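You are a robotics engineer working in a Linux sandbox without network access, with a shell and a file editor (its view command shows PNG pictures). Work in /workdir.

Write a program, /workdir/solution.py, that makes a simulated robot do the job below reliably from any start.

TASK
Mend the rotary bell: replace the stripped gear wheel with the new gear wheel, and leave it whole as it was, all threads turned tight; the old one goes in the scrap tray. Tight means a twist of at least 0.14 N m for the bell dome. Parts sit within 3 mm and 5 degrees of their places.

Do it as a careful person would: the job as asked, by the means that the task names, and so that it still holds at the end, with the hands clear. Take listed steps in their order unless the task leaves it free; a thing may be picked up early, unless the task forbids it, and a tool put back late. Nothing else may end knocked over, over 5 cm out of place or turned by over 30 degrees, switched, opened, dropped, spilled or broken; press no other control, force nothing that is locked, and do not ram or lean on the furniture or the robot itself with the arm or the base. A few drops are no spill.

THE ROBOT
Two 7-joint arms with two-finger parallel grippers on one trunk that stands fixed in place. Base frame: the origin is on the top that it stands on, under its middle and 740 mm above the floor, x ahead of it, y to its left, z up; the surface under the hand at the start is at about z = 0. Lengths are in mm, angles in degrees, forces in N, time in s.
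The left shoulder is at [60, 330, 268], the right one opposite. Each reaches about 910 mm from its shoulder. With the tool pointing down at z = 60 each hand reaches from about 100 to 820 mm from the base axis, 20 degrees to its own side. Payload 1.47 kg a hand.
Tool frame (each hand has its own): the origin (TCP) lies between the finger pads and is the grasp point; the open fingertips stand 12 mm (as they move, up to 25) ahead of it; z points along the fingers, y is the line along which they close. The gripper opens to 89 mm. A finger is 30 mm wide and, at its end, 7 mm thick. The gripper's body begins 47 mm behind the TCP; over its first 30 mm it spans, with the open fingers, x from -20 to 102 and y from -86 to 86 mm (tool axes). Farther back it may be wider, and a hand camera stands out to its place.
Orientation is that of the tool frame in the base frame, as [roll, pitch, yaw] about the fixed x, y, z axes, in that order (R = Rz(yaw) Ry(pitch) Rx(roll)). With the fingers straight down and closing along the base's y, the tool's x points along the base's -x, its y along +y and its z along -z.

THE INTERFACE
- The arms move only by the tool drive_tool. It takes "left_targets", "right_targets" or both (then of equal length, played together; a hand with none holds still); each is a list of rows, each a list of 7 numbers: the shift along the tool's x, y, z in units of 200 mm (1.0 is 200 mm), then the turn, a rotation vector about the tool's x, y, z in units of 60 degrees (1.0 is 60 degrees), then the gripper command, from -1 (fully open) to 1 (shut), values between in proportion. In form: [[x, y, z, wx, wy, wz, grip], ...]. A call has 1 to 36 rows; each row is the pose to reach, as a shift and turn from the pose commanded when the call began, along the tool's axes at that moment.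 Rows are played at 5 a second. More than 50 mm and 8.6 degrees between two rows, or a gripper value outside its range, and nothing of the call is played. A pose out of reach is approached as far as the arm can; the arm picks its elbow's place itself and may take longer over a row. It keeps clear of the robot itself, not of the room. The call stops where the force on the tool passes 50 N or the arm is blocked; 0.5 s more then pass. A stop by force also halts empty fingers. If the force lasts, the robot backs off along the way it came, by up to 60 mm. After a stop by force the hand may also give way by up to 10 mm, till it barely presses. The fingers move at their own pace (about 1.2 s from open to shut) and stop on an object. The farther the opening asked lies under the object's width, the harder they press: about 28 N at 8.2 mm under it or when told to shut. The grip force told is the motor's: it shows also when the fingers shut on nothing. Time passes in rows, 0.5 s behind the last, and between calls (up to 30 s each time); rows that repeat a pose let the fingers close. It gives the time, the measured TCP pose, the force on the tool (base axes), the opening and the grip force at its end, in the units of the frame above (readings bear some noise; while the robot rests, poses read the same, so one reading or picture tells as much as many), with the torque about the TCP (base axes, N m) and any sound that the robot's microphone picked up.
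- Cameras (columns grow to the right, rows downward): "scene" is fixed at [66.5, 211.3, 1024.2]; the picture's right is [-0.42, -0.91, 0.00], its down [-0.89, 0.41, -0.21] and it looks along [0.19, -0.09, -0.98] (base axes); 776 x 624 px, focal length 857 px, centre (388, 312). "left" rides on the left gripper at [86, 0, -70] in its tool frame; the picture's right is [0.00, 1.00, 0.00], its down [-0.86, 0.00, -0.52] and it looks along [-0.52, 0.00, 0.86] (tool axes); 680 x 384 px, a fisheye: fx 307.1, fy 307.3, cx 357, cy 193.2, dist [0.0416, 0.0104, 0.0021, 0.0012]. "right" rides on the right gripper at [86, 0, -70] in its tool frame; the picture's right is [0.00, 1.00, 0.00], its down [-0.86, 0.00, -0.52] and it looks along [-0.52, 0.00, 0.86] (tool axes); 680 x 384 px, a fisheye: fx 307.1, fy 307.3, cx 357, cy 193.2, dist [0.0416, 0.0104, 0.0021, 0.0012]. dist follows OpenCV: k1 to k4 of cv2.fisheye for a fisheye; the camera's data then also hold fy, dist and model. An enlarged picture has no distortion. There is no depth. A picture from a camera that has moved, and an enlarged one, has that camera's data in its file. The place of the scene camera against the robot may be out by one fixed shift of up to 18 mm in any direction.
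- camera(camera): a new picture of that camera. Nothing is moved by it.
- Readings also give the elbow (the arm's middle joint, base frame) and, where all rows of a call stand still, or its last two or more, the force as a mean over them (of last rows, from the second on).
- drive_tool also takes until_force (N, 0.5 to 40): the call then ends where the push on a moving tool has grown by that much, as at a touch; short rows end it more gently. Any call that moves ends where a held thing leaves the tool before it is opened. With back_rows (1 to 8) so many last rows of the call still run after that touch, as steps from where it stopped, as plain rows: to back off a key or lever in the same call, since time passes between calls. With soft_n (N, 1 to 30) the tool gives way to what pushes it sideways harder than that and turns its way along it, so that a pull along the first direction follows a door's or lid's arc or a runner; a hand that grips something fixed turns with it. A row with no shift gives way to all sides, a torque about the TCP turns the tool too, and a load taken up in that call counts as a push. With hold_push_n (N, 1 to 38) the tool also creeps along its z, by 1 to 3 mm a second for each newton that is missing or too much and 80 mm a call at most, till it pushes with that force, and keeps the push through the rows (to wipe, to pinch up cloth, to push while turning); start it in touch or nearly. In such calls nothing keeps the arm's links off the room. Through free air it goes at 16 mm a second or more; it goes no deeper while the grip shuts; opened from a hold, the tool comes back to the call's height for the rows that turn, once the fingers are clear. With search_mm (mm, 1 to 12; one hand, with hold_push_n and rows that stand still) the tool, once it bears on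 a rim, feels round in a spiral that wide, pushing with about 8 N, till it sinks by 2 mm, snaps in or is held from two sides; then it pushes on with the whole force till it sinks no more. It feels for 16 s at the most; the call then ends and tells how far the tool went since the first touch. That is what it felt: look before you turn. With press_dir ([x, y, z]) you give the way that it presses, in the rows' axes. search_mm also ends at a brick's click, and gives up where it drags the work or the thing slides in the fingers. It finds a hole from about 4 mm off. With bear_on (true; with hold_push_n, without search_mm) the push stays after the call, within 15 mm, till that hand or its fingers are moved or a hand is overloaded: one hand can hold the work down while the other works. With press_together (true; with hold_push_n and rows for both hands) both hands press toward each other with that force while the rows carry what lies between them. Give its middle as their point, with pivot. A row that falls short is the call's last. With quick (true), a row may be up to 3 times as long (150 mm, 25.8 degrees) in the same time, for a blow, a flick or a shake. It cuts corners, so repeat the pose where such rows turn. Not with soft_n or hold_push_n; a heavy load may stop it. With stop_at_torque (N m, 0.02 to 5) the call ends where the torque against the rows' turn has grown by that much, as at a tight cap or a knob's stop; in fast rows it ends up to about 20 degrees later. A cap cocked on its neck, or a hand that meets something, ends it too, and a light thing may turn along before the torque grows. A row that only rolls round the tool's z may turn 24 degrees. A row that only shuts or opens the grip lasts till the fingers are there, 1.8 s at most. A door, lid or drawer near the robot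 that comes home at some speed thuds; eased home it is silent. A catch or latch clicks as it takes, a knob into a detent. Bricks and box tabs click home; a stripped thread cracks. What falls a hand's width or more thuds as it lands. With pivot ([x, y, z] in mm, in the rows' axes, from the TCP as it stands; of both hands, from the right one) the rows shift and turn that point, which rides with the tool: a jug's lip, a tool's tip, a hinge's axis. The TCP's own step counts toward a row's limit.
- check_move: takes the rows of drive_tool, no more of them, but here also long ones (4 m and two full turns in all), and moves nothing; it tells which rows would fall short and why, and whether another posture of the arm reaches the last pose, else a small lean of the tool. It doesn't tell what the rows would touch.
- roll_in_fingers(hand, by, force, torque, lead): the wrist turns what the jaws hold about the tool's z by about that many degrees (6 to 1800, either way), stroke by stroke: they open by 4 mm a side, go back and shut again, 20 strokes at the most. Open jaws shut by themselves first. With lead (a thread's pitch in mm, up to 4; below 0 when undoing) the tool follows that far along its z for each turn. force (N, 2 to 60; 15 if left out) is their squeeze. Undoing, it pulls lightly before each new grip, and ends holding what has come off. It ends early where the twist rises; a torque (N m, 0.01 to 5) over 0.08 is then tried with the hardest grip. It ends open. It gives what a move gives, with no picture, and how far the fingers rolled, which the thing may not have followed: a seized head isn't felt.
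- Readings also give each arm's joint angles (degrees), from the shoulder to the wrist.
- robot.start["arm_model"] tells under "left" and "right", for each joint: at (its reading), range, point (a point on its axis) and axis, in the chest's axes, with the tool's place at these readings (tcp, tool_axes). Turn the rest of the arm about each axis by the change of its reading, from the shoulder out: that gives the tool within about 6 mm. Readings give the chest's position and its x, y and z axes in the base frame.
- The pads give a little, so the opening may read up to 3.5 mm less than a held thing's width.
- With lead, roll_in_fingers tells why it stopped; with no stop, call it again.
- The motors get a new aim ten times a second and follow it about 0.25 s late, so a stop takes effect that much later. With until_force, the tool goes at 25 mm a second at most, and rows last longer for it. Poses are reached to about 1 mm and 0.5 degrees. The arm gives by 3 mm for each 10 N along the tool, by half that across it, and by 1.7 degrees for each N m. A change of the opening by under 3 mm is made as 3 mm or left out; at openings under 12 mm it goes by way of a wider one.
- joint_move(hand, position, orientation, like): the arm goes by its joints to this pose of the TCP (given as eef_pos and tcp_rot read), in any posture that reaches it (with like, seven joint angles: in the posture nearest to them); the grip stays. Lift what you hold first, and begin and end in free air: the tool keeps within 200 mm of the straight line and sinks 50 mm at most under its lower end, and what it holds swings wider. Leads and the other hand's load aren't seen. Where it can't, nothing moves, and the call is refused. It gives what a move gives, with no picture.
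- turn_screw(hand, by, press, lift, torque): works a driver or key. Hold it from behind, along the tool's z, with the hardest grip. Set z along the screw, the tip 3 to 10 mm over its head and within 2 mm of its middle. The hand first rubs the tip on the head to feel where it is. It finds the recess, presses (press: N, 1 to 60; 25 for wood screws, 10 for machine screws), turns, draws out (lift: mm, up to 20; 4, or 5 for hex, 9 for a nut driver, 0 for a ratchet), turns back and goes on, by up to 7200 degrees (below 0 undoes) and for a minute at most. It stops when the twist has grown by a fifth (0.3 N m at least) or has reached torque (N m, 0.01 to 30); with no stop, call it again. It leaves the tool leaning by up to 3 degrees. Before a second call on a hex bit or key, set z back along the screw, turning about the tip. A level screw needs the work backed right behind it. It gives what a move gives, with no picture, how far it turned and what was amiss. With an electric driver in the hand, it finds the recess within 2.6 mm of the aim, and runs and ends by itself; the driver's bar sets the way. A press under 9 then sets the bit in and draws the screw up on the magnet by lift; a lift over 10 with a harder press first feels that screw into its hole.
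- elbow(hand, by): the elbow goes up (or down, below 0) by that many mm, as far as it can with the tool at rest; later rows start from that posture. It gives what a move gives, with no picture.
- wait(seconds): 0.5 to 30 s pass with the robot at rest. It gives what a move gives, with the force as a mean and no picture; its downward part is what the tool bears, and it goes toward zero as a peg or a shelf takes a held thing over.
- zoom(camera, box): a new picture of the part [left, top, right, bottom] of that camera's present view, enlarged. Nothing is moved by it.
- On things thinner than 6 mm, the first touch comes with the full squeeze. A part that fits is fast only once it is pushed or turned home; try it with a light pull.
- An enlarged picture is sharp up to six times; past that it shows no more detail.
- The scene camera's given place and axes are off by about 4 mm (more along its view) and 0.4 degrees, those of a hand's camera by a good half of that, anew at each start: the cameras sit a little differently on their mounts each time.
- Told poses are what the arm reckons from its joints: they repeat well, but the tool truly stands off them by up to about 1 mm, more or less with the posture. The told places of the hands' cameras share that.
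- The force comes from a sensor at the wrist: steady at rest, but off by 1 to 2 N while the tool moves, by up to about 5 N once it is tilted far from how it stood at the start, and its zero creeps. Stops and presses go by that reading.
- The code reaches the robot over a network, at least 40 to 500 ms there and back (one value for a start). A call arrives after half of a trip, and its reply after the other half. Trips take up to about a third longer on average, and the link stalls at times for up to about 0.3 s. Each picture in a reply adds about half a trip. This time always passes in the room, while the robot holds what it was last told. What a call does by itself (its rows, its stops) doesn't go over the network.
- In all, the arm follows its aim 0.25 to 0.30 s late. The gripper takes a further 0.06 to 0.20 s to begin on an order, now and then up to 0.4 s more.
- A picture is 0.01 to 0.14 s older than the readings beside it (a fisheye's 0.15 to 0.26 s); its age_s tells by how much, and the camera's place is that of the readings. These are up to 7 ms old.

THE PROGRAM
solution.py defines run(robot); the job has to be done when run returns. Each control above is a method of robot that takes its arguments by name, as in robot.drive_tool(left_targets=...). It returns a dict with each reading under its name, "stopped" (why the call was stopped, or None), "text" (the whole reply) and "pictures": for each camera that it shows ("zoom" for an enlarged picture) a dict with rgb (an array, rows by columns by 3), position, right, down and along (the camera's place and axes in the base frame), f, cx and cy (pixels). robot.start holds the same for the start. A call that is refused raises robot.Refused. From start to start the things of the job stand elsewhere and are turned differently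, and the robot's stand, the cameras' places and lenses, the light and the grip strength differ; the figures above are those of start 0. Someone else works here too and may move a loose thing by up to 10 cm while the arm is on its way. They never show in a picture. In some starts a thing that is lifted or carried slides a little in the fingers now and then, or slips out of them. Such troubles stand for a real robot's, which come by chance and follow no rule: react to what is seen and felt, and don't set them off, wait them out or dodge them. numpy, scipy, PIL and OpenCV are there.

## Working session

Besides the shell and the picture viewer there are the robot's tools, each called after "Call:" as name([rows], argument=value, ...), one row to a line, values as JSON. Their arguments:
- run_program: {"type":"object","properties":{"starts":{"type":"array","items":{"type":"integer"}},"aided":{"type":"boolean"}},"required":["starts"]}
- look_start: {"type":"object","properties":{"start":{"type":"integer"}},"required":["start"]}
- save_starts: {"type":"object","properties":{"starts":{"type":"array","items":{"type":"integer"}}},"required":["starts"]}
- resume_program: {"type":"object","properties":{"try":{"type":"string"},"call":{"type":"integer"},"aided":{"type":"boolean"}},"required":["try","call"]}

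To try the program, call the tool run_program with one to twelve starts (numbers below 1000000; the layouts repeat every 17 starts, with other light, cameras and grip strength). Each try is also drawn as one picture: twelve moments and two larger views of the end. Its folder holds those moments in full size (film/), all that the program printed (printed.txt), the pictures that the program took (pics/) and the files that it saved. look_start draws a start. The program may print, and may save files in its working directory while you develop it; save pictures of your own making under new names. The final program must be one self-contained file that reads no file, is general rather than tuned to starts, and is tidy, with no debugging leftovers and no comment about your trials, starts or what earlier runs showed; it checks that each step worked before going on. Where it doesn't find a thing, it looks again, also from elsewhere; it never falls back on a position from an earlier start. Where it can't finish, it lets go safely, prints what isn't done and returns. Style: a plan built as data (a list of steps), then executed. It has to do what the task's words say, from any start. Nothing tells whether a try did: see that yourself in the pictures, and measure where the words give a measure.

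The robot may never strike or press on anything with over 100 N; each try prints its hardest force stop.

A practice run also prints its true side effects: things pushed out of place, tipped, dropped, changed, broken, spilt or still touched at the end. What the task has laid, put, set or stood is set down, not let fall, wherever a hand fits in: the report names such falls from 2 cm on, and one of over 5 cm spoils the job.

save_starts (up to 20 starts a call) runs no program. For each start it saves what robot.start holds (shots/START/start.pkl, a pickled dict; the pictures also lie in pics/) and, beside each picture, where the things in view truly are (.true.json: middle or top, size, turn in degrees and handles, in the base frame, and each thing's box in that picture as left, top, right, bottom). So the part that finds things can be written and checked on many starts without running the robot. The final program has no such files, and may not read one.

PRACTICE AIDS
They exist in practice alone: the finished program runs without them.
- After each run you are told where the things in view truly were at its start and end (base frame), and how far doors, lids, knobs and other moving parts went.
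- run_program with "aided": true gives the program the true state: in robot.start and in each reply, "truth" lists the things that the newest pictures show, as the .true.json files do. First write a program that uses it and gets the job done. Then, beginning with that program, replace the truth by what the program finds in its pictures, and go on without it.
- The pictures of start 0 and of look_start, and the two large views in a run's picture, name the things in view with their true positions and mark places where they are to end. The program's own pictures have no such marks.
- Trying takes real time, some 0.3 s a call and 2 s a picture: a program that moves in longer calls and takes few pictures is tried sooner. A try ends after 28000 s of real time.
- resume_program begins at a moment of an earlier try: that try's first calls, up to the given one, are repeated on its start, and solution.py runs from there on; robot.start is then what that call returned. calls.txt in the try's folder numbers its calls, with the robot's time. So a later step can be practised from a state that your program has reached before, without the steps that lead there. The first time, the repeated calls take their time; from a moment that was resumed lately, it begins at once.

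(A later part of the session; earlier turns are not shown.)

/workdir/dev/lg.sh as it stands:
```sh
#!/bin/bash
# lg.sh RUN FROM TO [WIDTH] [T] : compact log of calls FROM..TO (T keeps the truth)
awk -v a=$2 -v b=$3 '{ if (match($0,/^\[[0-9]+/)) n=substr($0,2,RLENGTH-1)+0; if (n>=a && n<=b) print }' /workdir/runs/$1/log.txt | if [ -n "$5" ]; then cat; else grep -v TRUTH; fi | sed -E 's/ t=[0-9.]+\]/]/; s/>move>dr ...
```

```bash
cd /workdir; dev/lg.sh 035_start8 26 120 400 T | grep -vE 'check|travel>|swing' | sed -E 's/TRUTH bell dome//; s/pick_up>//' | cut -c1-150 | head -75; grep -h "passed its limit" runs/035_start8/log.txt | cut -c1-300
```

```text
[28] take_fallen>reach_in>mv 9 pos [237.0, 54.7, 142.6] yaw 67.2 F [-0.1, -0.3, -0.2] Tz -0.04 op 70.0 0.1 
[29] take_fallen>reach_in>mv 11 {uf 5} pos [237.0, 55.1, 47.8] yaw 67.1 F [-0.1, 0.1, -0.3] Tz -0.05 op 70.0 0.0 
[30] take_fallen>reach_in>drive 8 {uf 4} pos [236.8, 55.1, 38.0] yaw 67.1 F [0.0, -0.3, -0.2] Tz -0.02 op 70.0 0.1 
[31] take_fallen>reach_in>centre_on>drive 2 pos [236.8, 55.0, 37.0] yaw 67.1 F [-0.2, 0.1, -0.1] Tz -0.05 op 70.0 0.0 
[32] take_fallen>reach_in>centre_on>drive 2 pos [236.5, 55.1, 38.0] yaw 67.1 F [0.0, -0.2, -0.3] Tz -0.02 op 70.0 0.2 
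[33] take_fallen>reach_in>centre_on>drive 2 pos [236.6, 55.2, 37.2] yaw 66.6 F [0.0, -0.2, -0.4] Tz -0.03 op 70.0 0.0 
[34] take_fallen>close_fingers>grip 1 pos [236.6, 55.0, 37.2] yaw 66.6 F [0.1, -0.2, -0.2] Tz -0.01 op 57.7 27.3 
[35] take_fallen>mv 11 pos [236.4, 54.8, 65.0] yaw 66.6 F [-0.2, -0.2, -0.8] Tz -0.05 op 57.7 27.3 
[35]  [240.0, 63.0, 42.0] -142.0 180
[36] rise>mv 5 pos [237.0, 54.5, 141.8] yaw 66.7 F [-0.2, 0.0, -0.5] Tz -0.06 op 57.7 27.3 
[36]  [241.0, 63.0, 119.0] -142.0 180
[37] rise>drive 9 pos [236.9, 54.5, 142.3] yaw 66.8 F [-0.1, -0.1, -0.5] Tz 0.0 op 57.7 27.4 
[37]  [231.0, 40.0, 123.0] -162.0 118
[39]  [277.0, 278.0, 124.0] 177.0 119
[40] lay_down>mv 5 pos [289.5, 290.0, 142.8] yaw 45.0 F [-0.2, 0.0, -0.5] Tz 0.0 op 57.7 27.2 
[40]  [274.0, 274.0, 133.0] 140.0 92
[41] lay_down>mv 9 {uf 6} pos [288.9, 288.9, 48.1] yaw 44.8 F [-0.1, 0.0, -0.5] Tz 0.01 op 57.7 27.2 
[41]  [273.0, 273.0, 38.0] 139.0 92
[42] lay_down>drive 31 {uf 3} pos [288.9, 289.0, 38.5] yaw 44.8 F [-0.1, 0.2, 0.3] Tz -0.01 op 57.7 28.0 ['stopped in row 10: TOUCH']
[42]  [273.0, 273.0, 29.0] 139.0 92
[43] lay_down>roll_over 31 {'hold_push_n': 14, 'press_dir': [0.4383711467890775, -0.004706053118317927, 0.8987817258527663]} pos [313.5, 313.1, 35.9] 
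[43]  [298.0, 297.0, 29.0] 134.0 89
[44] lay_down>roll_over>drive 3 pos [313.9, 313.3, 35.7] yaw 45.0 F [-4.9, 0.2, 19.6] Tz -0.06 op 56.7 26.1 
[44]  [298.0, 297.0, 28.0] 134.0 90
[45] lay_down>open_fingers>grip 1 pos [313.8, 313.3, 35.7] yaw 45.0 F [-0.3, 0.0, -0.1] Tz 0.0 op 74.5 0.0 
[45]  [274.0, 273.0, 14.0] -172.0 180
[46] lay_down>open_fingers>mv 4 pos [313.2, 313.2, 41.8] yaw 45.0 F [-0.1, 0.0, -0.2] Tz -0.01 op 74.5 0.0 
[47] lay_down>open_fingers>mv 3 pos [313.3, 313.5, 47.2] yaw 44.9 F [-0.1, 0.0, -0.1] Tz -0.01 op 74.5 0.2 
[48] rise>mv 6 pos [313.7, 313.2, 142.3] yaw 45.0 F [-0.1, -0.1, -0.2] Tz -0.02 op 74.5 0.1 
[49] rise>drive 5 pos [314.0, 312.9, 142.3] yaw 44.9 F [-0.1, 0.0, -0.2] Tz 0.0 op 74.5 0.1 
[50] grip 1 pos [314.0, 312.9, 142.2] yaw 44.9 F [0.0, 0.0, -0.2] Tz 0.0 op 74.5 0.0 
[51] locate>search>grip 1 pos [314.0, 312.9, 142.2] yaw 44.9 F [0.0, 0.0, -0.2] Tz 0.0 op 60.5 0.1 
[62] FIT inspect bell dome [308. 307. 0.] 14 -> [280.8 285.53 26.17] yaw 69.8 tilt 62.2 mid [292.4 281.2 32.7] like 0.13 score 0.11 8s
[64] locate>search>likely_places>stations>wide_view camera
[73] FIT inspect bell dome [274. 270. 0.] 12 -> [274.42 272.92 28.62] yaw -0.4 tilt 179.8 mid [274.5 272.9 14.6] like 0.93 score 0.74 8s
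[75] take_fallen>reach_in>grip 1 pos [364.1, 270.2, 142.2] yaw -89.9 F [0.0, 0.0, -0.2] Tz 0.0 op 70.0 0.0 
[79] take_fallen>reach_in>mv 9 pos [269.0, 265.8, 142.4] yaw 46.8 F [0.1, -0.2, -0.3] Tz 0.01 op 70.0 0.0 
[80] take_fallen>reach_in>mv 11 {uf 5} pos [267.7, 266.8, 46.8] yaw 47.1 F [0.0, -0.1, 0.0] Tz -0.02 op 70.0 0.0 
[81] take_fallen>reach_in>drive 8 {uf 4} pos [268.4, 266.1, 38.0] yaw 46.7 F [0.1, -0.1, -0.2] Tz 0.0 op 70.0 0.1 
[82] take_fallen>reach_in>centre_on>drive 2 pos [268.4, 265.9, 37.5] yaw 47.6 F [0.2, -0.2, -0.1] Tz 0.01 op 70.3 0.1 
[83] take_fallen>close_fingers>grip 1 pos [268.3, 265.9, 37.5] yaw 47.6 F [0.1, -0.1, 0.3] Tz 0.0 op 57.7 27.3 
[83]  [275.0, 273.0, 14.0] -172.0 180
[84] take_fallen>mv 11 pos [268.3, 266.1, 65.5] yaw 47.6 F [0.1, 0.0, -0.6] Tz -0.01 op 57.7 26.6 
[84]  [274.0, 273.0, 42.0] -172.0 180
[85] rise>mv 5 pos [268.0, 266.1, 142.0] yaw 46.7 F [0.0, -0.1, -0.7] Tz -0.02 op 57.7 27.4 
[85]  [274.0, 273.0, 119.0] -172.0 179
[86] rise>drive 9 pos [268.7, 266.4, 141.3] yaw 47.2 F [0.1, -0.1, -0.7] Tz 0.0 op 57.7 27.1 
[86]  [258.0, 255.0, 122.0] 167.0 118
[88]  [278.0, 278.0, 123.0] 164.0 118
[89] lay_down>mv 5 pos [290.1, 288.8, 142.1] yaw 44.8 F [0.0, -0.1, -0.8] Tz -0.02 op 57.7 27.2 
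[89]  [274.0, 273.0, 132.0] 137.0 92
[90] lay_down>mv 9 {uf 6} pos [289.6, 289.5, 48.5] yaw 44.7 F [0.2, 0.1, -0.6] Tz -0.02 op 57.7 26.7 
[90]  [273.0, 274.0, 38.0] 137.0 92
[91] lay_down>drive 31 {uf 3} pos [289.5, 289.3, 39.1] yaw 45.0 F [0.0, -0.1, 0.4] Tz -0.01 op 57.7 27.4 ['stopped in row 10: TOUCH']
[91]  [273.0, 273.0, 29.0] 137.0 92
[92] lay_down>roll_over 31 {'hold_push_n': 14, 'press_dir': [0.43680178836770217, 0.00628004700794238, 0.8995358573666508]} pos [314.4, 313.2, 26.0] y
[92]  [300.0, 299.0, 29.0] 86.0 39
[93] lay_down>roll_over>drive 6 pos [314.7, 313.1, 26.1] yaw 44.5 F [-0.2, -0.1, 2.8] Tz -0.01 op 56.7 24.8 ['stopped in row 5: the force on the tool 
[93]  [300.0, 299.0, 29.0] 85.0 39
[94] lay_down>open_fingers>grip 1 pos [314.4, 313.0, 25.6] yaw 44.5 F [0.1, 0.0, 0.0] Tz -0.02 op 73.8 0.1 
[94]  [300.0, 299.0, 14.0] 79.0 0
[95] lay_down>open_fingers>mv 4 pos [314.3, 313.1, 37.8] yaw 44.5 F [0.0, -0.1, -0.2] Tz -0.01 op 73.8 0.1 
[96] rise>mv 7 pos [314.3, 312.7, 142.2] yaw 44.5 F [-0.1, 0.0, 0.0] Tz -0.01 op 73.8 0.1 
[97] rise>drive 5 pos [314.4, 313.1, 142.1] yaw 44.6 F [0.0, -0.1, -0.3] Tz -0.01 op 73.8 0.0 
[98] grip 1 pos [314.6, 313.1, 142.1] yaw 44.6 F [-0.1, -0.1, -0.4] Tz -0.01 op 73.8 0.0 
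[99] locate>search>grip 1 pos [314.5, 313.1, 142.1] yaw 44.6 F [0.1, -0.1, -0.3] Tz -0.01 op 59.8 0.1 
[110] FIT inspect bell dome [308. 307. 0.] 14 -> [300.99 298.65 0.33] yaw 0.5 tilt 1.2 mid [300.7 298.8 14.3] like 0.78 score 0.64 11s
[112] take_standing>reach_in>grip 1 pos [398.3, 307.2, 142.4] yaw -90.0 F [0.0, -0.1, -0.2] Tz 0.0 op 74.9 0.0 
[116] take_standing>reach_in>mv 2 pos [300.6, 298.7, 142.4] yaw -135.1 F [-0.1, 0.0, 0.0] Tz 0.0 op 74.9 0.1 
[117] take_standing>reach_in>mv 12 {uf 5} pos [301.2, 298.7, 33.6] yaw -134.7 F [0.0, 0.0, -0.3] Tz 0.0 op 74.9 0.0 
[118] take_standing>reach_in>drive 8 {uf 4} pos [301.4, 298.7, 24.4] yaw -134.7 F [0.0, 0.1, -0.1] Tz 0.0 op 74.9 0.0 
[119] take_standing>close_fingers>grip 1 pos [301.3, 298.6, 24.3] yaw -135.2 F [0.0, -0.3, 0.1] Tz 0.01 op 56.7 22.9 
[119]  [301.0, 298.0, 14.0] 79.0 0
[120] take_standing>mv 14 pos [300.7, 298.9, 62.1] yaw -135.2 F [0.0, -0.1, -0.6] Tz 0.0 op 56.7 23.2 
[120]  [300.0, 298.0, 52.0] 79.0 0
[93 t=403.0] pick_up>lay_down>roll_over>drive 6  pos [314.7, 313.1, 26.1] rot [-179.9, 26.7, 44.5] F [-0.2, -0.1, 2.8] Tz -0.01 op 56.7 24.8 ['stopped in row 5: the force on the tool passed its limit at 55 N (the readings are from after the stop); the commanded pose is now the measured one']
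```

```bash
cd /workdir; wc -l dev/src/*.py; cat dev/src/h_actions.py
```

```text
   98 dev/src/a_geometry.py
  139 dev/src/b_shapes.py
  220 dev/src/c_vision.py
   99 dev/src/d_survey.py
  168 dev/src/e_arm.py
  145 dev/src/f_parts.py
  292 dev/src/g_workshop.py
  458 dev/src/h_actions.py
   50 dev/src/i_plan.py
 1669 total
# ------------------------------------------------------ finding and measuring

def clear_idle_arm(shop):
    """Takes the right hand up and out to its own side."""
    idle = Arm(shop.robot, "right")
    idle.move(idle.aim.at_height(max(idle.aim.p[2], 340)))
    idle.move(Pose([260, -500, 340], idle.aim.R))


def survey(shop):
    """Finds the bell, the board, the tray and the new gear wheel, and maps the bare table."""
    arm = shop.arm
    arm.move(arm.aim.at_height(max(arm.aim.p[2], SURVEY_HEIGHT)))
    arm.move(Pose([320, 330, SURVEY_HEIGHT], arm.aim.R))
    wanted = {DOME: THREAD, NEW_GEAR: TABLE}
    for count, view in enumerate(shop.stations(), 1):
        shop.note_surface(view)
        for part, seat in wanted.items():
            for point in shop.spots(part, view, seat.height)[:3]:
                pose = part not in shop.places and shop.sight(part, upright(point), 12, depth=18 * (part is DOME))
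                if pose:
                    shop.places[part], shop.seats[part] = pose, seat
        if count >= len(LOOKOUTS) and shop.board and shop.tray and len(shop.places) == len(wanted):
            break
    else:
        raise Mishap("the bell, the board, the tray and the new gear wheel are not all in sight")
    shop.bell = min((shop.places[DOME].at_height(0).spun(yaw) for yaw in range(0, 180, 10)),
                    key=lambda stand: shop.free[map_box(stand, *STAND_SIZE)].mean())


def measure_dome(shop):
    """Looks at the dome from three sides, which also tells how the camera sits on the hand."""
    views = []
    for yaw in (90, 180, 270):
        shop.travel(shop.bell.p, yaw, 150)
        views.append(shop.close_view(shop.bell.p + [0, 0, 74], 48))
    fit = calibrate(views, dome_outline, shop.bell.raised(THREAD.height))
    if fit.score < GOOD_FIT - 0.05:
        raise Mishap("the dome's outline is not clear")
    shop.correction = shop.correction @ fit.camera_change
    shop.places[DOME], shop.bell = fit.pose, fit.pose.at_height(0)
    shop.homes[THREAD] = upright([0, 0, THREAD.height])


def measure_works(shop):
    """Measures the opened bell, and the camera's place on the hand more finely."""
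    shop.arm.grip(60)
    views = []
    for yaw, height in ((90, 200), (180, 135), (270, 135), (90, 135)):
        shop.travel(shop.bell.p, yaw, height)
        views.append(shop.close_view(shop.bell.p + [0, 0, 68], 36))
    first = match(views[-1], base_and_collar_outline, [shop.bell.spun(spin) for spin in range(0, 360, 3)],
                  (2, 2, 0), (2, 2, 0, 0, 0, 5))
    fit = refine(views, base_and_collar_outline, first.pose, (2, 2, 0, 0, 0, 2),
                 camera_spread=(1, 1, 1.5, 0.25, 0.25, 0.25), reaches=(1.5, 1, 0.7, 0.5, 0.35, 0.25))
    if fit.score < GOOD_FIT - 0.1:
        raise Mishap("the opened bell's outline is not clear")
    shop.correction, shop.bell = shop.correction @ fit.camera_change, fit.pose
    shop.work_yaw = (shop.bell.yaw + 180 - 20) % 180 + 20
    striker = shop.sight(STRIKER, shop.bell.raised(POST_FOOT.height), 2, any_yaw=True)
    if not striker:
        raise Mishap("the striker is not seen in the bell")
    shop.homes[POST_GROOVE] = upright([0, 0, POST_GROOVE.height])
    shop.homes[POST_FOOT] = upright([0, 0, POST_FOOT.height], striker.yaw - shop.bell.yaw)
    for part, seat in ((COLLAR, POST_GROOVE), (STRIKER, POST_FOOT)):
        shop.places[part], shop.seats[part] = shop.bell @ shop.homes[seat], seat


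def measure_pin(shop):
    """The stripped gear wheel shows where its pin stands and how the teeth lie."""
    shop.arm.grip(40)
    expected = shop.bell @ upright([14.5, 0, PIN.height])
    shop.travel(expected.p, shop.work_yaw, 125)
    bell, gear = shop.sight_bell(), shop.sight(OLD_GEAR, expected, 4)
    if not gear:
        raise Mishap("the stripped gear wheel is not seen in the bell")
    shop.places[OLD_GEAR], shop.seats[OLD_GEAR] = gear, PIN
    shop.homes[PIN] = (bell.inverse() @ gear).at_height(PIN.height)


def find_board(shop):
    """Measures the board where it was seen, or else wherever a wide view shows it."""
    sightings = (shop.note_surface(view)[0] for view in shop.stations(shop.board.p))
    for board in chain([shop.board], filter(None, sightings)):
        shop.travel(board.p + 15 * heading(shop.work_yaw), shop.work_yaw)
        if shop.sight_board(board.p, 88, 9):
            return
    raise Mishap("the board is nowhere to be seen")


def find_tray(shop):
    shop.travel([np.clip(shop.tray.p[0], 220, 340), shop.tray.p[1] + 10], USUAL_YAW, 190)
    if not any(shop.note_surface(view)[1] for view in chain([shop.wide_view()], shop.stations(shop.tray.p))):
        raise Mishap("the scrap tray is nowhere to be seen")


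def locate(shop, part, yaw):
    """Looks at a part where it was left, from above and from close by; searches for it if it is not there."""
    seat = shop.seats[part]
    pose = None if seat is ASTRAY else shop.places[part]
    if pose:
        shop.travel(pose.p, yaw)
    if pose and seat.on != "bell":
        pose = shop.sight(part, pose, 12)
    if pose:
        shop.arm.move(hand_pose(pose.p + [0, 0, part.height + 55], yaw), step=25, settle=2)
        pose = shop.sight(part, pose, 4)
    if pose:
        shop.places[part] = pose
    else:
        shop.search(part)


# --------------------------------------------------------------- taking parts

def grasp_yaw(shop, part):
    pose, seat = shop.places[part], shop.seats[part]
    if seat.on in ("bell", "board"):
        return shop.work_yaw + (wrap(pose.yaw - shop.work_yaw, 180) if part is STRIKER else 0)
    return shop.work_yaw if seat is ASTRAY else shop.best_yaw(part, pose)


def close_fingers(shop, part, narrowest, widest):
    arm = shop.arm
    arm.grip(max(narrowest - 7, 0))
    if not narrowest < arm.opening < widest:
        raise Mishap(f"the fingers did not close on the {part.name}")
    shop.held, shop.missed, arm.held_width = part, [], arm.opening
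    shop.grasp = arm.pose.inverse() @ shop.places[part]


def unscrew_dome(shop, grasp):
    """Undoes the dome under a light pull, so that it rises as soon as its thread ends."""
    arm = shop.arm
    for _ in range(8):
        arm.swing(STROKE_START)
        arm.move(hand_pose(grasp, STROKE_START), step=3)
        zero = arm.force
        arm.grip(DOME.width - 10)
        arm.screw(grasp, STROKE, THREAD_PITCH, 15, rise=2.2)
        grasp = grasp + [0, 0, THREAD_PITCH * STROKE / 360]
        if (arm.force - zero)[2] > -1.8:
            arm.drive(arm.aim.raised(6), step=1.5, until_force=4)
            if arm.pose.p[2] > grasp[2] + 6:
                return
        arm.drive(hand_pose(arm.pose.p, arm.yaw), step=3, loaded=True)
        arm.grip(DOME.width + DOME.spare)
    raise Mishap("the dome does not come off its thread")


def take_standing(shop, part, yaw):
    """Takes an upright part from above and lifts it off whatever it stands on."""
    arm, pose, seat = shop.arm, shop.places[part], shop.seats[part]
    screwed = part is DOME and distance(pose.p, shop.bell.p) < 3
    grasp = hand_pose(pose.p + [0, 0, part.grip_height + 0.5 * screwed], yaw)
    if seat is ASTRAY:
        grips = shop.upright_grips(part, pose, [0] if part is DOME else [0, -9, 9])
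        grasp = reach_in(shop, part, grips, part.width + part.spare).tool
    else:
        arm.move(grasp.raised(6), step=8, until_force=5)
        arm.move(grasp, step=3, until_force=4)
        arm.centre_on(grasp)
    if screwed:
        unscrew_dome(shop, grasp.p)
    close_fingers(shop, part, part.width - 3, part.width + 2)
    if screwed:
        shop.grasp = grasp.inverse() @ pose
    arm.move(arm.aim.raised(seat.lead + 8), step=3)


def reach_in(shop, part, grips, opening):
    """Chooses one of these grips, goes over it and down as far as the fingers get, and gives the choice."""
    arm, grip = shop.arm, shop.roomiest(part, grips, opening)
    shop.missed.append(grip.tool)
    arm.grip(opening)
    shop.travel(grip.tool.p, grip.yaw)
    arm.move(grip.tool.at_height(CRUISE))
    arm.move(grip.tool.raised(10), step=10, until_force=5)
    arm.drive(grip.tool, step=1.5, until_force=4)
    if not arm.stopped:
        arm.centre_on(grip.tool)
    return grip


def righting_moves(part, pose, floor):
    """The ways to handle a fallen part: a cost, the hand's yaw, its lean to take it and its lean to lay it down.

    A way with no lean only fetches the part to where there is room to turn it.
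    """
    facing = bearing(-pose.R[:, 2])
    if part is STRIKER:
        facing += wrap(pose.yaw + 90 - facing, 180)
    if pose.tilt > UPSIDE_DOWN:
        yaws = facing + np.arange(0, 360, 180 if part is STRIKER else 15)
        return [(0, yaw, STEEPEST_LEAN, BACKWARD_LEAN) for yaw in yaws] + [(1, yaw, 0, 0) for yaw in yaws]
    height = pose.apply([0, 0, part.waist])[2] - floor
    steepest_dip = math.degrees(math.asin(np.clip((height + 0.7 - part.inset) / 26, 0, 0.35)))
    dip = np.clip(pose.tilt - STEEPEST_LEAN, 0, steepest_dip)
    return [(0, facing, -dip, min(STEEPEST_LEAN, pose.tilt - dip)), (0.5, facing, 0, min(STEEPEST_LEAN, pose.tilt)),
            (1, facing + 180, 0, 0), (3, facing + 90, 0, 0), (3, facing - 90, 0, 0)]


def take_fallen(shop, part, as_it_lies):
    """Takes a fallen part by its waist, and gives the lean at which to lay it down."""
    arm, pose = shop.arm, shop.places[part]
    waist, opening = pose.apply([0, 0, part.waist]), 2 * part.radius + 12
    floor = min(shop.floor(waist), waist[2] - 3)
    grips = [Grip(cost, yaw % 360, corner_pose(part, waist, yaw, take_lean, floor), lay_lean)
             for cost, yaw, take_lean, lay_lean in righting_moves(part, pose, floor) if not (as_it_lies and take_lean)]
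    grip = reach_in(shop, part, grips, opening)
    close_fingers(shop, part, 4, opening - 4)
    arm.move(arm.aim.shifted(28 * (pose.R[:, 2] if pose.tilt < 68 else np.array([0, 0, 1]))), step=3)
    return grip.lay_lean


def pick_up(shop, part, as_it_lies=False):
    """Finds the part, stands it on its foot again if it has fallen over, and takes it."""
    for _ in range(5):
        shop.arm.grip(part.width + part.spare)
        yaw = grasp_yaw(shop, part)
        locate(shop, part, yaw)
        if shop.places[part].tilt < STANDING:
            take_standing(shop, part, grasp_yaw(shop, part) if part is STRIKER else yaw)
            return
        lean = take_fallen(shop, part, as_it_lies)
        if as_it_lies:
            return
        shop.rise()
        lay_down(shop, ASTRAY, *shop.free_spot(part, STEEPEST_LEAN), lean)
        shop.rise()
    raise Mishap(f"the {part.name} does not stand up")


# -------------------------------------------------------------- placing parts

def open_fingers(shop, seat, place):
    """Lets go of the held part, which is then at this place."""
    part, shop.held = shop.held, None
    shop.places[part], shop.seats[part] = place, seat
    shop.arm.grip(min(shop.arm.opening + part.spare + 0.5, 89))
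    shop.arm.move(shop.arm.aim.raised(12), step=4)


def roll_over(shop):
    """Presses the rim of the dome, held on edge, to the table and drags it, so that it turns between the pads."""
    arm = shop.arm
    way = heading(bearing(-(arm.pose @ shop.grasp).R[:, 2]))
    arm.follow([arm.aim.shifted(step * way) for step in np.arange(0, 37, 1.2)], loaded=True,
               hold_push_n=14, press_dir=(-arm.aim.R[2]).tolist())
    arm.drive(Pose(arm.pose.p, arm.aim.R), step=3, loaded=True)


def lay_down(shop, seat, point, yaw, lean=0.0):
    """Lowers the held part over this point till it touches, and lets go."""
    arm, part = shop.arm, shop.held
    sunk = hand_pose(point, yaw, lean) @ Pose(-shop.grasp.apply([0, 0, part.waist]))
    landing = sunk.raised(part.sag((sunk @ shop.grasp).tilt))
    shop.travel(sunk.p, yaw)
    arm.move(sunk.at_height(CRUISE))
    arm.move(landing.raised(12), step=12, until_force=6)
    for _ in range(3):
        arm.drive(sunk, step=1.3, until_force=3)
        if arm.pose.p[2] < landing.p[2] + 5:
            break
    if part is DOME and 60 < (arm.pose @ shop.grasp).tilt < 120:
        roll_over(shop)
    open_fingers(shop, seat, (arm.pose @ shop.grasp).at_height(point[2]))


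def set_aside(shop, part):
    """Puts the part on a free place of the table."""
    pick_up(shop, part)
    shop.rise()
    lay_down(shop, TABLE, *shop.free_spot(part))
    locate(shop, part, shop.work_yaw)


def scrap(shop, part):
    """Sets the part down in the middle of the tray and looks whether it lies there."""
    pick_up(shop, part, as_it_lies=True)
    find_tray(shop)
    middle = shop.tray.at_height(TRAY.height)
    yaw = shop.best_yaw(part, middle)
    lay_down(shop, TRAY, middle.p, yaw)
    locate(shop, part, yaw)
    waist = (shop.tray.inverse() @ shop.places[part]).apply([0, 0, part.waist])
    if (np.abs(waist) > [TRAY_SIZE[0] / 2 - 4, TRAY_SIZE[1] / 2 - 4, 22]).any():
        raise Mishap(f"the {part.name} is not seen in the scrap tray")


def find_seat(shop, part, seat):
    """Brings the held part over its seat and gives the pose that it is to have there."""
    arm, yaw = shop.arm, shop.work_yaw
    if seat.on == "board":
        find_board(shop)
        peg = upright([PEGS[seat.name][0], 0, seat.height])
        target = shop.board @ peg
        arm.move(hand_pose([*target.p[:2], CRUISE], yaw))
        arm.move(hand_pose(target.p + [0, 0, part.grip_height + seat.lead + 35], yaw), step=25, settle=2)
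        if not shop.sight_board(target.p, 36, 3):
            raise Mishap("the board is not where it was seen")
        target = shop.board @ peg
    else:
        target = shop.bell @ shop.homes[seat]
        shop.travel(target.p, STROKE_START + STROKE + 10 if seat is THREAD else yaw)
        if seat is not THREAD:
            target = shop.sight_bell() @ shop.homes[seat]
    shop.sight_in_hand()
    carried = (hand_pose(target.p, arm.yaw) @ shop.grasp).yaw
    keeps_yaw = seat.on == "bell" and part.period
    return upright(target.p, carried + (wrap(target.yaw - carried, part.period) if keeps_yaw else 0))


def lower(shop, seat, target):
    """Lowers the held part onto its post, pin or peg; tells whether it got home."""
    arm = shop.arm
    home = target @ shop.grasp.inverse()
    arm.move(home.raised(seat.lead + 10), step=12, until_force=6)
    for gap in (6, 3.5, 1.8):
        arm.move(home.raised(seat.lead + gap), step=3)
    arm.centre_on(home.raised(seat.lead + 1.8))
    for _ in range(5):
        arm.drive(home.raised(-2.5), step=1.3, until_force=3)
        left = arm.pose.p[2] - home.p[2]
        if left < seat.play:
            break
        arm.press(arm.pose.p[2] - 1.5, 3)
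        if arm.pose.p[2] - home.p[2] > left - 0.7:
            if left < seat.lead - 4:
                break
            arm.feel_for_hole()
            if arm.pose.p[2] - home.p[2] > left - 0.7:
                break
        home = Pose([*arm.pose.p[:2], home.p[2]], home.R)
    return arm.pose.p[2] - home.p[2] < seat.play


def start_thread(shop, target):
    """Turns the held dome onto the thread and tries it with a light pull."""
    arm = shop.arm
    zero = arm.force
    arm.screw(target.p, -STROKE, THREAD_PITCH, 8, rise=-1.0, stop_at_torque=0.12)
    rest = arm.aim
    arm.drive(rest.raised(3.5), step=0.6, settle=2, loaded=True)
    holds = (arm.force - zero)[2] < -2.5
    arm.drive(rest.raised(1.0), step=0.6, loaded=True)
    return holds


def check_seated(shop, part, target, play):
    """Looks whether the part sits at this place; if not, it counts as gone astray."""
    seat, seen = shop.seats[part], shop.sight_on_seat(part, target)
    if not seen or seen.p[2] - target.p[2] > play or distance(seen.p, target.p) > 3:
        shop.seats[part] = ASTRAY
        raise Mishap(f"the {part.name} is not seen on the {seat.name}")
    shop.places[part] = upright(seen.p, seen.yaw)


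def put_on(shop, part, seat):
    """Takes the part, puts it on its seat, lets go and looks whether it sits there."""
    arm = shop.arm
    if shop.seats[part] is seat:
        return
    pick_up(shop, part)
    target = find_seat(shop, part, seat)
    offsets = [reach * heading(arm.yaw + angle) for reach in (1.0, 2.0) for angle in (0, 180, 90, 270)]
    for offset in [np.zeros(3), *offsets]:
        if lower(shop, seat, target.shifted(offset)):
            break
        arm.move(arm.aim.raised(max(4, target.p[2] + seat.lead + 10 - (arm.aim @ shop.grasp).p[2])), step=3)
        shop.sight_in_hand()
    else:
        raise Mishap(f"the {part.name} does not go onto the {seat.name}")
    target = Pose([*(arm.pose @ shop.grasp).p[:2], target.p[2]], target.R)
    if seat is THREAD and not start_thread(shop, target):
        raise Mishap("the dome's thread did not take")
    open_fingers(shop, seat, target)
    arm.move(hand_pose(target.p + [0, 0, part.height + 55], arm.yaw), step=15, settle=2)
    check_seated(shop, part, target, seat.play + 0.5)


# ------------------------------------------------------------------ fastening

def snap_collar(shop):
    """Presses the collar home with the fingertips on either side of the post."""
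    arm = shop.arm
    put_on(shop, COLLAR, POST_GROOVE)
    home = shop.bell @ shop.homes[POST_GROOVE]
    touch = hand_pose(home.p + [0, 0, COLLAR.height + fingertip_lead(7)], shop.work_yaw)
    arm.grip(16)
    shop.travel(home.p, shop.work_yaw, touch.p[2] + 20)
    arm.move(touch.raised(5), step=4, until_force=4)
    arm.centre_on(touch.raised(5))
    arm.grip(7.3)
    if arm.read("grasp_force") > 5:
        raise Mishap("the fingers caught the post")
    arm.drive(touch.raised(-1), step=1, until_force=3)
    snapped = arm.press(touch.p[2] - 2.5, 34)
    arm.grip(20)
    arm.move(touch.raised(25), step=5, settle=2)
    check_seated(shop, COLLAR, home, POST_GROOVE.play + 0.5)
    if shop.places[COLLAR].p[2] - home.p[2] > (1.3 if snapped else 0.5):
        raise Mishap("the collar has not snapped into its groove")


def tighten_dome(shop):
    """Screws the dome down, then takes it again and feels that it bears the twist."""
    arm = shop.arm
    put_on(shop, DOME, THREAD)
    grasp = hand_pose([*shop.bell.p[:2], shop.places[DOME].p[2] + DOME.grip_height + 0.3], 200)
    arm.grip(DOME.width + DOME.spare)
    shop.travel(grasp.p, 200)
    arm.move(grasp.raised(8), step=10, until_force=5)
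    arm.move(grasp, step=3, until_force=4)
    arm.centre_on(grasp)
    for _ in range(3):
        arm.roll(by=1800, force=30, lead=THREAD_PITCH, torque=TIGHT)
        if "twist" in arm.stopped:
            break
    home = shop.bell @ shop.homes[THREAD]
    grasp = hand_pose(home.p + [0, 0, DOME.grip_height + 0.3], arm.yaw)
    arm.move(grasp, step=2)
    arm.centre_on(grasp)
    zero = arm.read("ft_torque")[2]
    arm.grip(DOME.width - 10)
    for _ in range(12):
        twist = arm.read("ft_torque")[2] - zero
        if twist > TIGHT - 0.02:
            break
        arm.drive(arm.aim.spun(-0.6), settle=2, loaded=True)
    arm.grip(DOME.width + DOME.spare)
    arm.move(grasp.raised(60), step=10, settle=2)
    check_seated(shop, DOME, home, 1.5)
    if twist < TIGHT - 0.02:
        raise Mishap("the dome is not tight")


def stand_clear(shop):
    shop.travel(shop.bell.p, shop.arm.yaw, 250)


def let_go(shop):
    """Leaves the hand empty and over everything; a part that it still holds is laid on the table."""
    arm, part = shop.arm, shop.held
    arm.grip(arm.jaw)
    if part and arm.holds:
        arm.drive(arm.aim.raised(POST_FOOT.lead + 4), step=3, until_force=8)
        if not arm.stopped:
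            with suppress(Mishap):
                shop.rise()
                lay_down(shop, ASTRAY, *shop.free_spot(part))
    if shop.held:
        open_fingers(shop, ASTRAY, arm.pose @ shop.grasp)
    elif arm.holds:
        arm.grip(min(arm.opening + 12, 89))
    shop.rise()
```

```bash
cd /workdir; cat dev/src/e_arm.py dev/src/f_parts.py
```

```text
# ----------------------------------------------------------------------- arm

WRIST_ZERO = 165.0          # about the hand's yaw when the last joint is at zero


class Mishap(Exception):
    """Something went wrong that another try may put right."""


class Arm:
    """One arm, with a running estimate (aim) of the pose that it is commanded to."""

    def __init__(self, robot, side):
        self.robot, self.side = robot, side
        self.reading = robot.start
        self.aim = self.pose
        self.jaw = self.opening
        self.held_width = None
        self.posture = self.read("joint angles")[:6]

    def read(self, name):
        return np.array(self.reading[f"{self.side}_{name}"], float)

    @property
    def pose(self):
        return Pose(self.read("eef_pos"), Rotation.from_euler("xyz", self.read("tcp_rot"), degrees=True).as_matrix())

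    @property
    def yaw(self):
        """The hand's yaw, counted on as the last joint is wound."""
        wound = self.read("joint angles")[6] + WRIST_ZERO
        return wound + wrap(self.aim.yaw + 180 - wound)

    @property
    def contorted(self):
        return np.abs(self.read("joint angles")[:6] - self.posture).max() > 120

    @property
    def opening(self):
        return float(self.read("opening"))

    @property
    def force(self):
        return self.read("wrist_force")

    @property
    def holds(self):
        """Whether something keeps the fingers from closing as far as they are told to."""
        return self.opening > self.jaw + 2

    @property
    def stopped(self):
        return self.reading["stopped"] or ""

    def row(self, pose):
        step = self.aim.inverse() @ pose
        values = [*(step.p / 200), *(turn_vector(step.R) / 60), np.clip(1 - 2 * self.jaw / 89, -1, 1)]
        return [round(float(value), 6) for value in values]

    def follow(self, path, loaded=False, **options):
        """Plays these poses; under load the arm is meant to stand off its aim."""
        start, goal = self.aim, path[-1]
        self.reading = self.robot.drive_tool(**{f"{self.side}_targets": [self.row(pose) for pose in path]}, **options)
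        reached = self.pose
        if "row's line" in self.stopped and np.linalg.norm(goal.p - start.p) > 1:
            way = goal.p - start.p
            self.aim = Pose(start.p + way * np.clip((reached.p - start.p) @ way / (way @ way), 0, 1), reached.R)
        elif self.stopped or (not loaded and np.linalg.norm(reached.p - goal.p) > 4):
            self.aim = reached
        else:
            trust = 0.0 if loaded else 0.6
            self.aim = Pose(goal.p + trust * (reached.p - goal.p),
                            turn(*(trust * turn_vector(reached.R @ goal.R.T))) @ goal.R)
        if self.held_width and self.opening < self.held_width - 4:
            self.held_width = None
            raise Mishap("the part slipped out of the fingers")

    def drive(self, goal, step=40.0, settle=1, **options):
        """A straight move that may end early, at a touch."""
        start = self.aim
        shift, twist = goal.p - start.p, turn_vector(goal.R @ start.R.T)
        count = min(36 - settle, max(1, math.ceil(max(np.linalg.norm(shift) / step, np.linalg.norm(twist) / 8))))
        path = [Pose(start.p + share * shift, turn(*(share * twist)) @ start.R)
                for share in np.arange(1, count + 1) / count]
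        self.follow(path + [goal] * settle, **options)

    def move(self, goal, step=40.0, **options):
        """A straight move that has to arrive."""
        for _ in range(3):
            self.drive(goal, step, **options)
            if np.linalg.norm(self.pose.p - goal.p) < 3 and "left the tool" not in self.stopped:
                return
            if "force" in self.stopped or "blocked" in self.stopped:
                break
        raise Mishap(f"the hand did not get to {np.round(goal.p)}: {self.stopped or 'out of reach'}")

    def centre_on(self, goal, tolerance=0.45):
        """Corrects what a move has left over."""
        for _ in range(3):
            if np.linalg.norm(self.pose.p - goal.p) < tolerance:
                return
            self.drive(goal)

    def swing(self, yaw):
        """Rolls the hand about its own axis to this yaw."""
        for _ in range(5):
            angle = float(np.clip(yaw - self.yaw, -170, 170))
            if abs(angle) < 8:
                return
            count = math.ceil(abs(angle) / 20)
            self.follow([self.aim @ Pose(R=turn(z=-angle * k / count)) for k in range(1, count + 1)])
        raise Mishap("the wrist did not turn")

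    def unwind(self, point, yaw):
        """Goes by the joints to this point, in the posture that the arm began with."""
        self.reading = self.robot.joint_move(hand=self.side, position=list(point), orientation=[180, 0, yaw - 180],
                                             like=[*self.posture.tolist(), yaw - WRIST_ZERO])
        self.aim = self.pose

    def grip(self, opening):
        self.jaw, self.held_width = opening, None
        self.follow([self.aim], loaded=True)
        if self.read("grasp_force") < 5:
            self.jaw = self.opening

    def screw(self, centre, angle, lead, step, rise=0.0, **options):
        """Turns about the upright through this point, following a thread's lead, offset upward by rise."""
        axis = upright(centre)
        start = axis.inverse() @ self.aim
        turns = np.linspace(0, angle, math.ceil(abs(angle) / step) + 1)
        self.follow([axis @ upright([0, 0, rise + lead * part / 360], part) @ start for part in [*turns, angle]],
                    loaded=True, **options)

    def roll(self, **options):
        self.reading = self.robot.roll_in_fingers(hand=self.side, **options)
        self.aim, self.jaw, self.held_width = self.pose, self.opening, None

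    def reaches(self, yaw, point, *poses):
        """Whether the hand can roll to this yaw, go to this point and then through these poses."""
        roll = [0.0, 0.0, float(self.yaw - yaw) / 60]
        row = self.row(hand_pose(point, yaw))
        rows = [[0.0, 0.0, 0.0, *roll, row[6]], [*row[:3], *roll, row[6]], *map(self.row, poses)]
        return "every row is in reach" in self.robot.check_move(**{f"{self.side}_targets": rows})["text"]

    def feel_for_hole(self):
        """Lets the held part feel round on a rim till it sinks, then takes the load off."""
        level = self.aim.R
        self.follow([self.aim] * 2, loaded=True, hold_push_n=4, search_mm=3)
        self.drive(Pose(self.pose.p, level), step=3, loaded=True)

    def press(self, floor, limit):
        """Pushes down, yielding sideways, till the TCP is at the floor, something snaps or the push is at the limit.

        Ends without load where the tool got to, and tells whether a snap was heard.
        """
        zero, lean, snapped = self.force, np.zeros(2), False
        level = self.aim.R
        for _ in range(30):
            push = self.force - zero
            if snapped or push[2] > limit or self.pose.p[2] < floor:
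                break
            lean += 0.08 * push[:2]
            self.drive(self.aim.shifted([*(0.15 * push[:2] + lean), -1.5]), step=0.8, settle=2, loaded=True)
            snapped = "snap" in self.reading["text"]
        self.drive(Pose(self.pose.p, level), step=3, loaded=True)
        return snapped or "snap" in self.reading["text"]


# ------------------------------------------------------------ parts and seats

@dataclass(frozen=True)
class Part:
    name: str
    outline: Callable
    tint: str
    radius: float           # of a circle round it
    height: float
    width: float            # between the pads
    spare: float            # how much wider the fingers open to take it
    grip_height: float      # of the TCP above its foot
    period: float           # the turn after which it looks the same; 0 if it is round
    rests: tuple            # the tilts at which it can come to lie, each with the height of its waist then

    @property
    def waist(self):
        """The height at which it is widest."""
        return self.rests[0][1]

    @property
    def inset(self):
        """How deep its waist goes between the pads when a leaning hand is to stand it on the table."""
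        return float(np.clip(0.4 * self.radius, 3.7, 7.0))

    def sag(self, tilt):
        """How far it reaches below its waist at this tilt."""
        return float(np.interp(tilt, *zip(*self.rests)))

    def resting_poses(self, waist, tilt):
        """Its poses at all turns when it lies at this tilt with its waist at this point."""
        level = tilt % 180 == 0
        if self.period == 180:
            yaws, spins = range(0, 180 if level else 360, 4), [0]
        else:
            yaws, spins = [0] if level else range(0, 360, 10), np.unique(np.arange(3) * self.period / 3)
        return [Pose(waist, turn(z=yaw) @ turn(x=tilt) @ turn(z=spin)) @ Pose([0, 0, -self.waist])
                for yaw in yaws for spin in spins]


DOME = Part("bell dome", dome_outline, "pale", 29, 28, 58, 17, 24.0, 0,
            ((0, 5), (20, 14.5), (40, 22.5), (62, 28), (180, 23)))
COLLAR = Part("retaining collar", collar_outline, "red", 6, 8, 12, 14, 26.8, 0, ((0, 4), (90, 6)))
STRIKER = Part("striker", striker_outline, "brass", 22.5, 18, 16, 12, 36.5, 180,
               ((0, 13.5), (73, 8.2), (90, 8), (180, 4)))
OLD_GEAR, NEW_GEAR = (Part(name, gear_outline, tint, 10.4, 11, 20, 11, 30.7, TOOTH_PITCH,
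                           ((0, 8), (48, 8.5), (90, 9.5), (132, 9), (180, 3)))
                      for name, tint in (("stripped gear wheel", "brown"), ("new gear wheel", "pale")))


@dataclass(frozen=True)
class Seat:
    name: str
    on: str                 # "bell", "board", "tray" or "table"
    height: float           # of the part's foot when it is home
    lead: float = 0.0       # how far above that the part meets the post, pin or peg
    play: float = 1.3       # how much higher it may be let go


TABLE = Seat("table", "table", 0.0)
TRAY = Seat("scrap tray", "tray", 4.0)
MIDDLE_PEG = Seat("middle peg", "board", BOARD_TOP, PEGS["middle peg"][1], play=2.0)
TALL_PEG = Seat("tall peg", "board", BOARD_TOP, PEGS["tall peg"][1], play=2.0)
PIN = Seat("gear pin", "bell", 54.8, 11.0)
POST_FOOT = Seat("foot of the post", "bell", 55.0, POST_TOP - 55.0)
POST_GROOVE = Seat("groove of the post", "bell", 71.0, POST_TOP - 71.0, play=3.0)
THREAD = Seat("thread of the post", "bell", 60.0, 5.0, play=3.2)
ASTRAY = Seat("unknown place", "table", 0.0, POST_FOOT.lead)

# The things as blocks (x, y, length and width or radius, height), each laid over those before it.
BOARD_SIZE, TRAY_SIZE, STAND_SIZE = (140, 60), (110, 80), (126, 60)
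BOARD_BLOCKS = [(0, 0, BOARD_SIZE, BOARD_TOP), *((x, 0, 3, BOARD_TOP + height) for x, height in PEGS.values())]
TRAY_BLOCKS = [(0, 0, TRAY_SIZE, 26), (0, 0, (100, 70), TRAY.height)]
BELL_BLOCKS = [(0, 0, STAND_SIZE, 8), (0, 0, (142, 24), 48), (0, 0, (102, 34), 51), (-22, -33, 7, 61),
               (0, 0, 26.5, 58), (0, 0, 24, 55), (14.6, 0, 2, 66), (0, 0, 3, POST_TOP)]

CRUISE = 142.0              # TCP height at which any held part clears the bell
SURVEY_HEIGHT = 320.0
LOOKOUTS = [(290.0, y, SURVEY_HEIGHT) for y in (320.0, 180.0, 40.0, -100.0, -240.0)]
MORE_LOOKOUTS = [(x, y, 280) for x, ys in ((340, (420, 250, 110, -30, -170)), (210, (-160, 30))) for y in ys]
USUAL_YAW = 90.0
YAWS = range(0, 316, 15)    # what the wrist can be rolled to
STEEPEST_LEAN = 62.0        # at which the wrist still clears the table
BACKWARD_LEAN = -26.0       # at which the camera does
STANDING = 10.0             # the tilt up to which a part counts as upright
UPSIDE_DOWN = 160.0
SHOULDER = np.array([60.0, 330.0, 268.0])
GOOD_FIT = 0.4
THREAD_PITCH = 0.8
STROKE_START, STROKE = 20.0, 240.0
TIGHT = 0.2
TRIES = 5


def in_work_area(point):
    return -50 < point[0] < 540 and -360 < point[1] < 540 and distance(point, SHOULDER) > 120


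# ---------------------------------------------------------- room for the hand

@lru_cache
def hand_envelope(opening):
    """Points on the fingers, their links, the gripper body, the camera and the wrist, in the tool frame."""
    half = opening / 2
    slabs = [(-15, 15, half, half + 9, (fingertip_lead(opening), 8)), (-15, 15, half, half + 25, (-5, -25)),
             (-20, 102, 0, half + 42, (-47, -60)), (-40, 102, 0, 55, (-77, -100)),
             (-45, 45, 0, 45, (-125, -150, -175)), (-118, 118, 0, 55, (-205, -225, -255, -285)),
             (-70, 70, 0, 125, (-205, -235, -265))]
    return np.array([[x, y * side, z] for back, front, inner, outer, levels in slabs for z in levels
                     for x in np.linspace(back, front, math.ceil((front - back) / 6) + 1)
                     for y in np.linspace(inner, outer, math.ceil((outer - inner) / 6) + 1) for side in (-1, 1)])


class Room:
    """Tells from a map of heights how well the hand fits in."""

    def __init__(self, heights):
        self.heights = heights
        self.margins = [(cv2.dilate(heights + np.sign(heights) * (margin - 2) / 2, disc(margin)), weight)
                        for margin, weight in ((2, 1), (6, 0.2), (12, 0.04), (24, 0.005))]

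    def crowding(self, tool, opening):
        """About how deep the hand at this pose would cut into things, and a little for passing close by."""
        points = tool.apply(hand_envelope(round(opening)))
        cells = map_cell(points)
        return sum(weight * max(0.0, (heights[cells] - points[:, 2]).max()) for heights, weight in self.margins)


@dataclass(eq=False)
class Grip:
    """One way for the hand to be at a part."""
    cost: float
    yaw: float
    tool: Pose
    lay_lean: float = 0.0   # how to lean the hand to lay the part down again


def corner_pose(part, waist, yaw, lean, floor):
    """The tool's pose that has a part's waist just inside the back corner of the pads, clear of the floor."""
    lead, inset = fingertip_lead(2 * part.radius), part.inset
    tool = hand_pose(waist, yaw, lean) @ Pose([15 - inset, 0, inset - lead])
    lowest = tool.apply([[-15, 0, lead], [15, 0, lead]])[:, 2].min()
    return tool.raised(max(0.0, floor + 0.8 - lowest))
```

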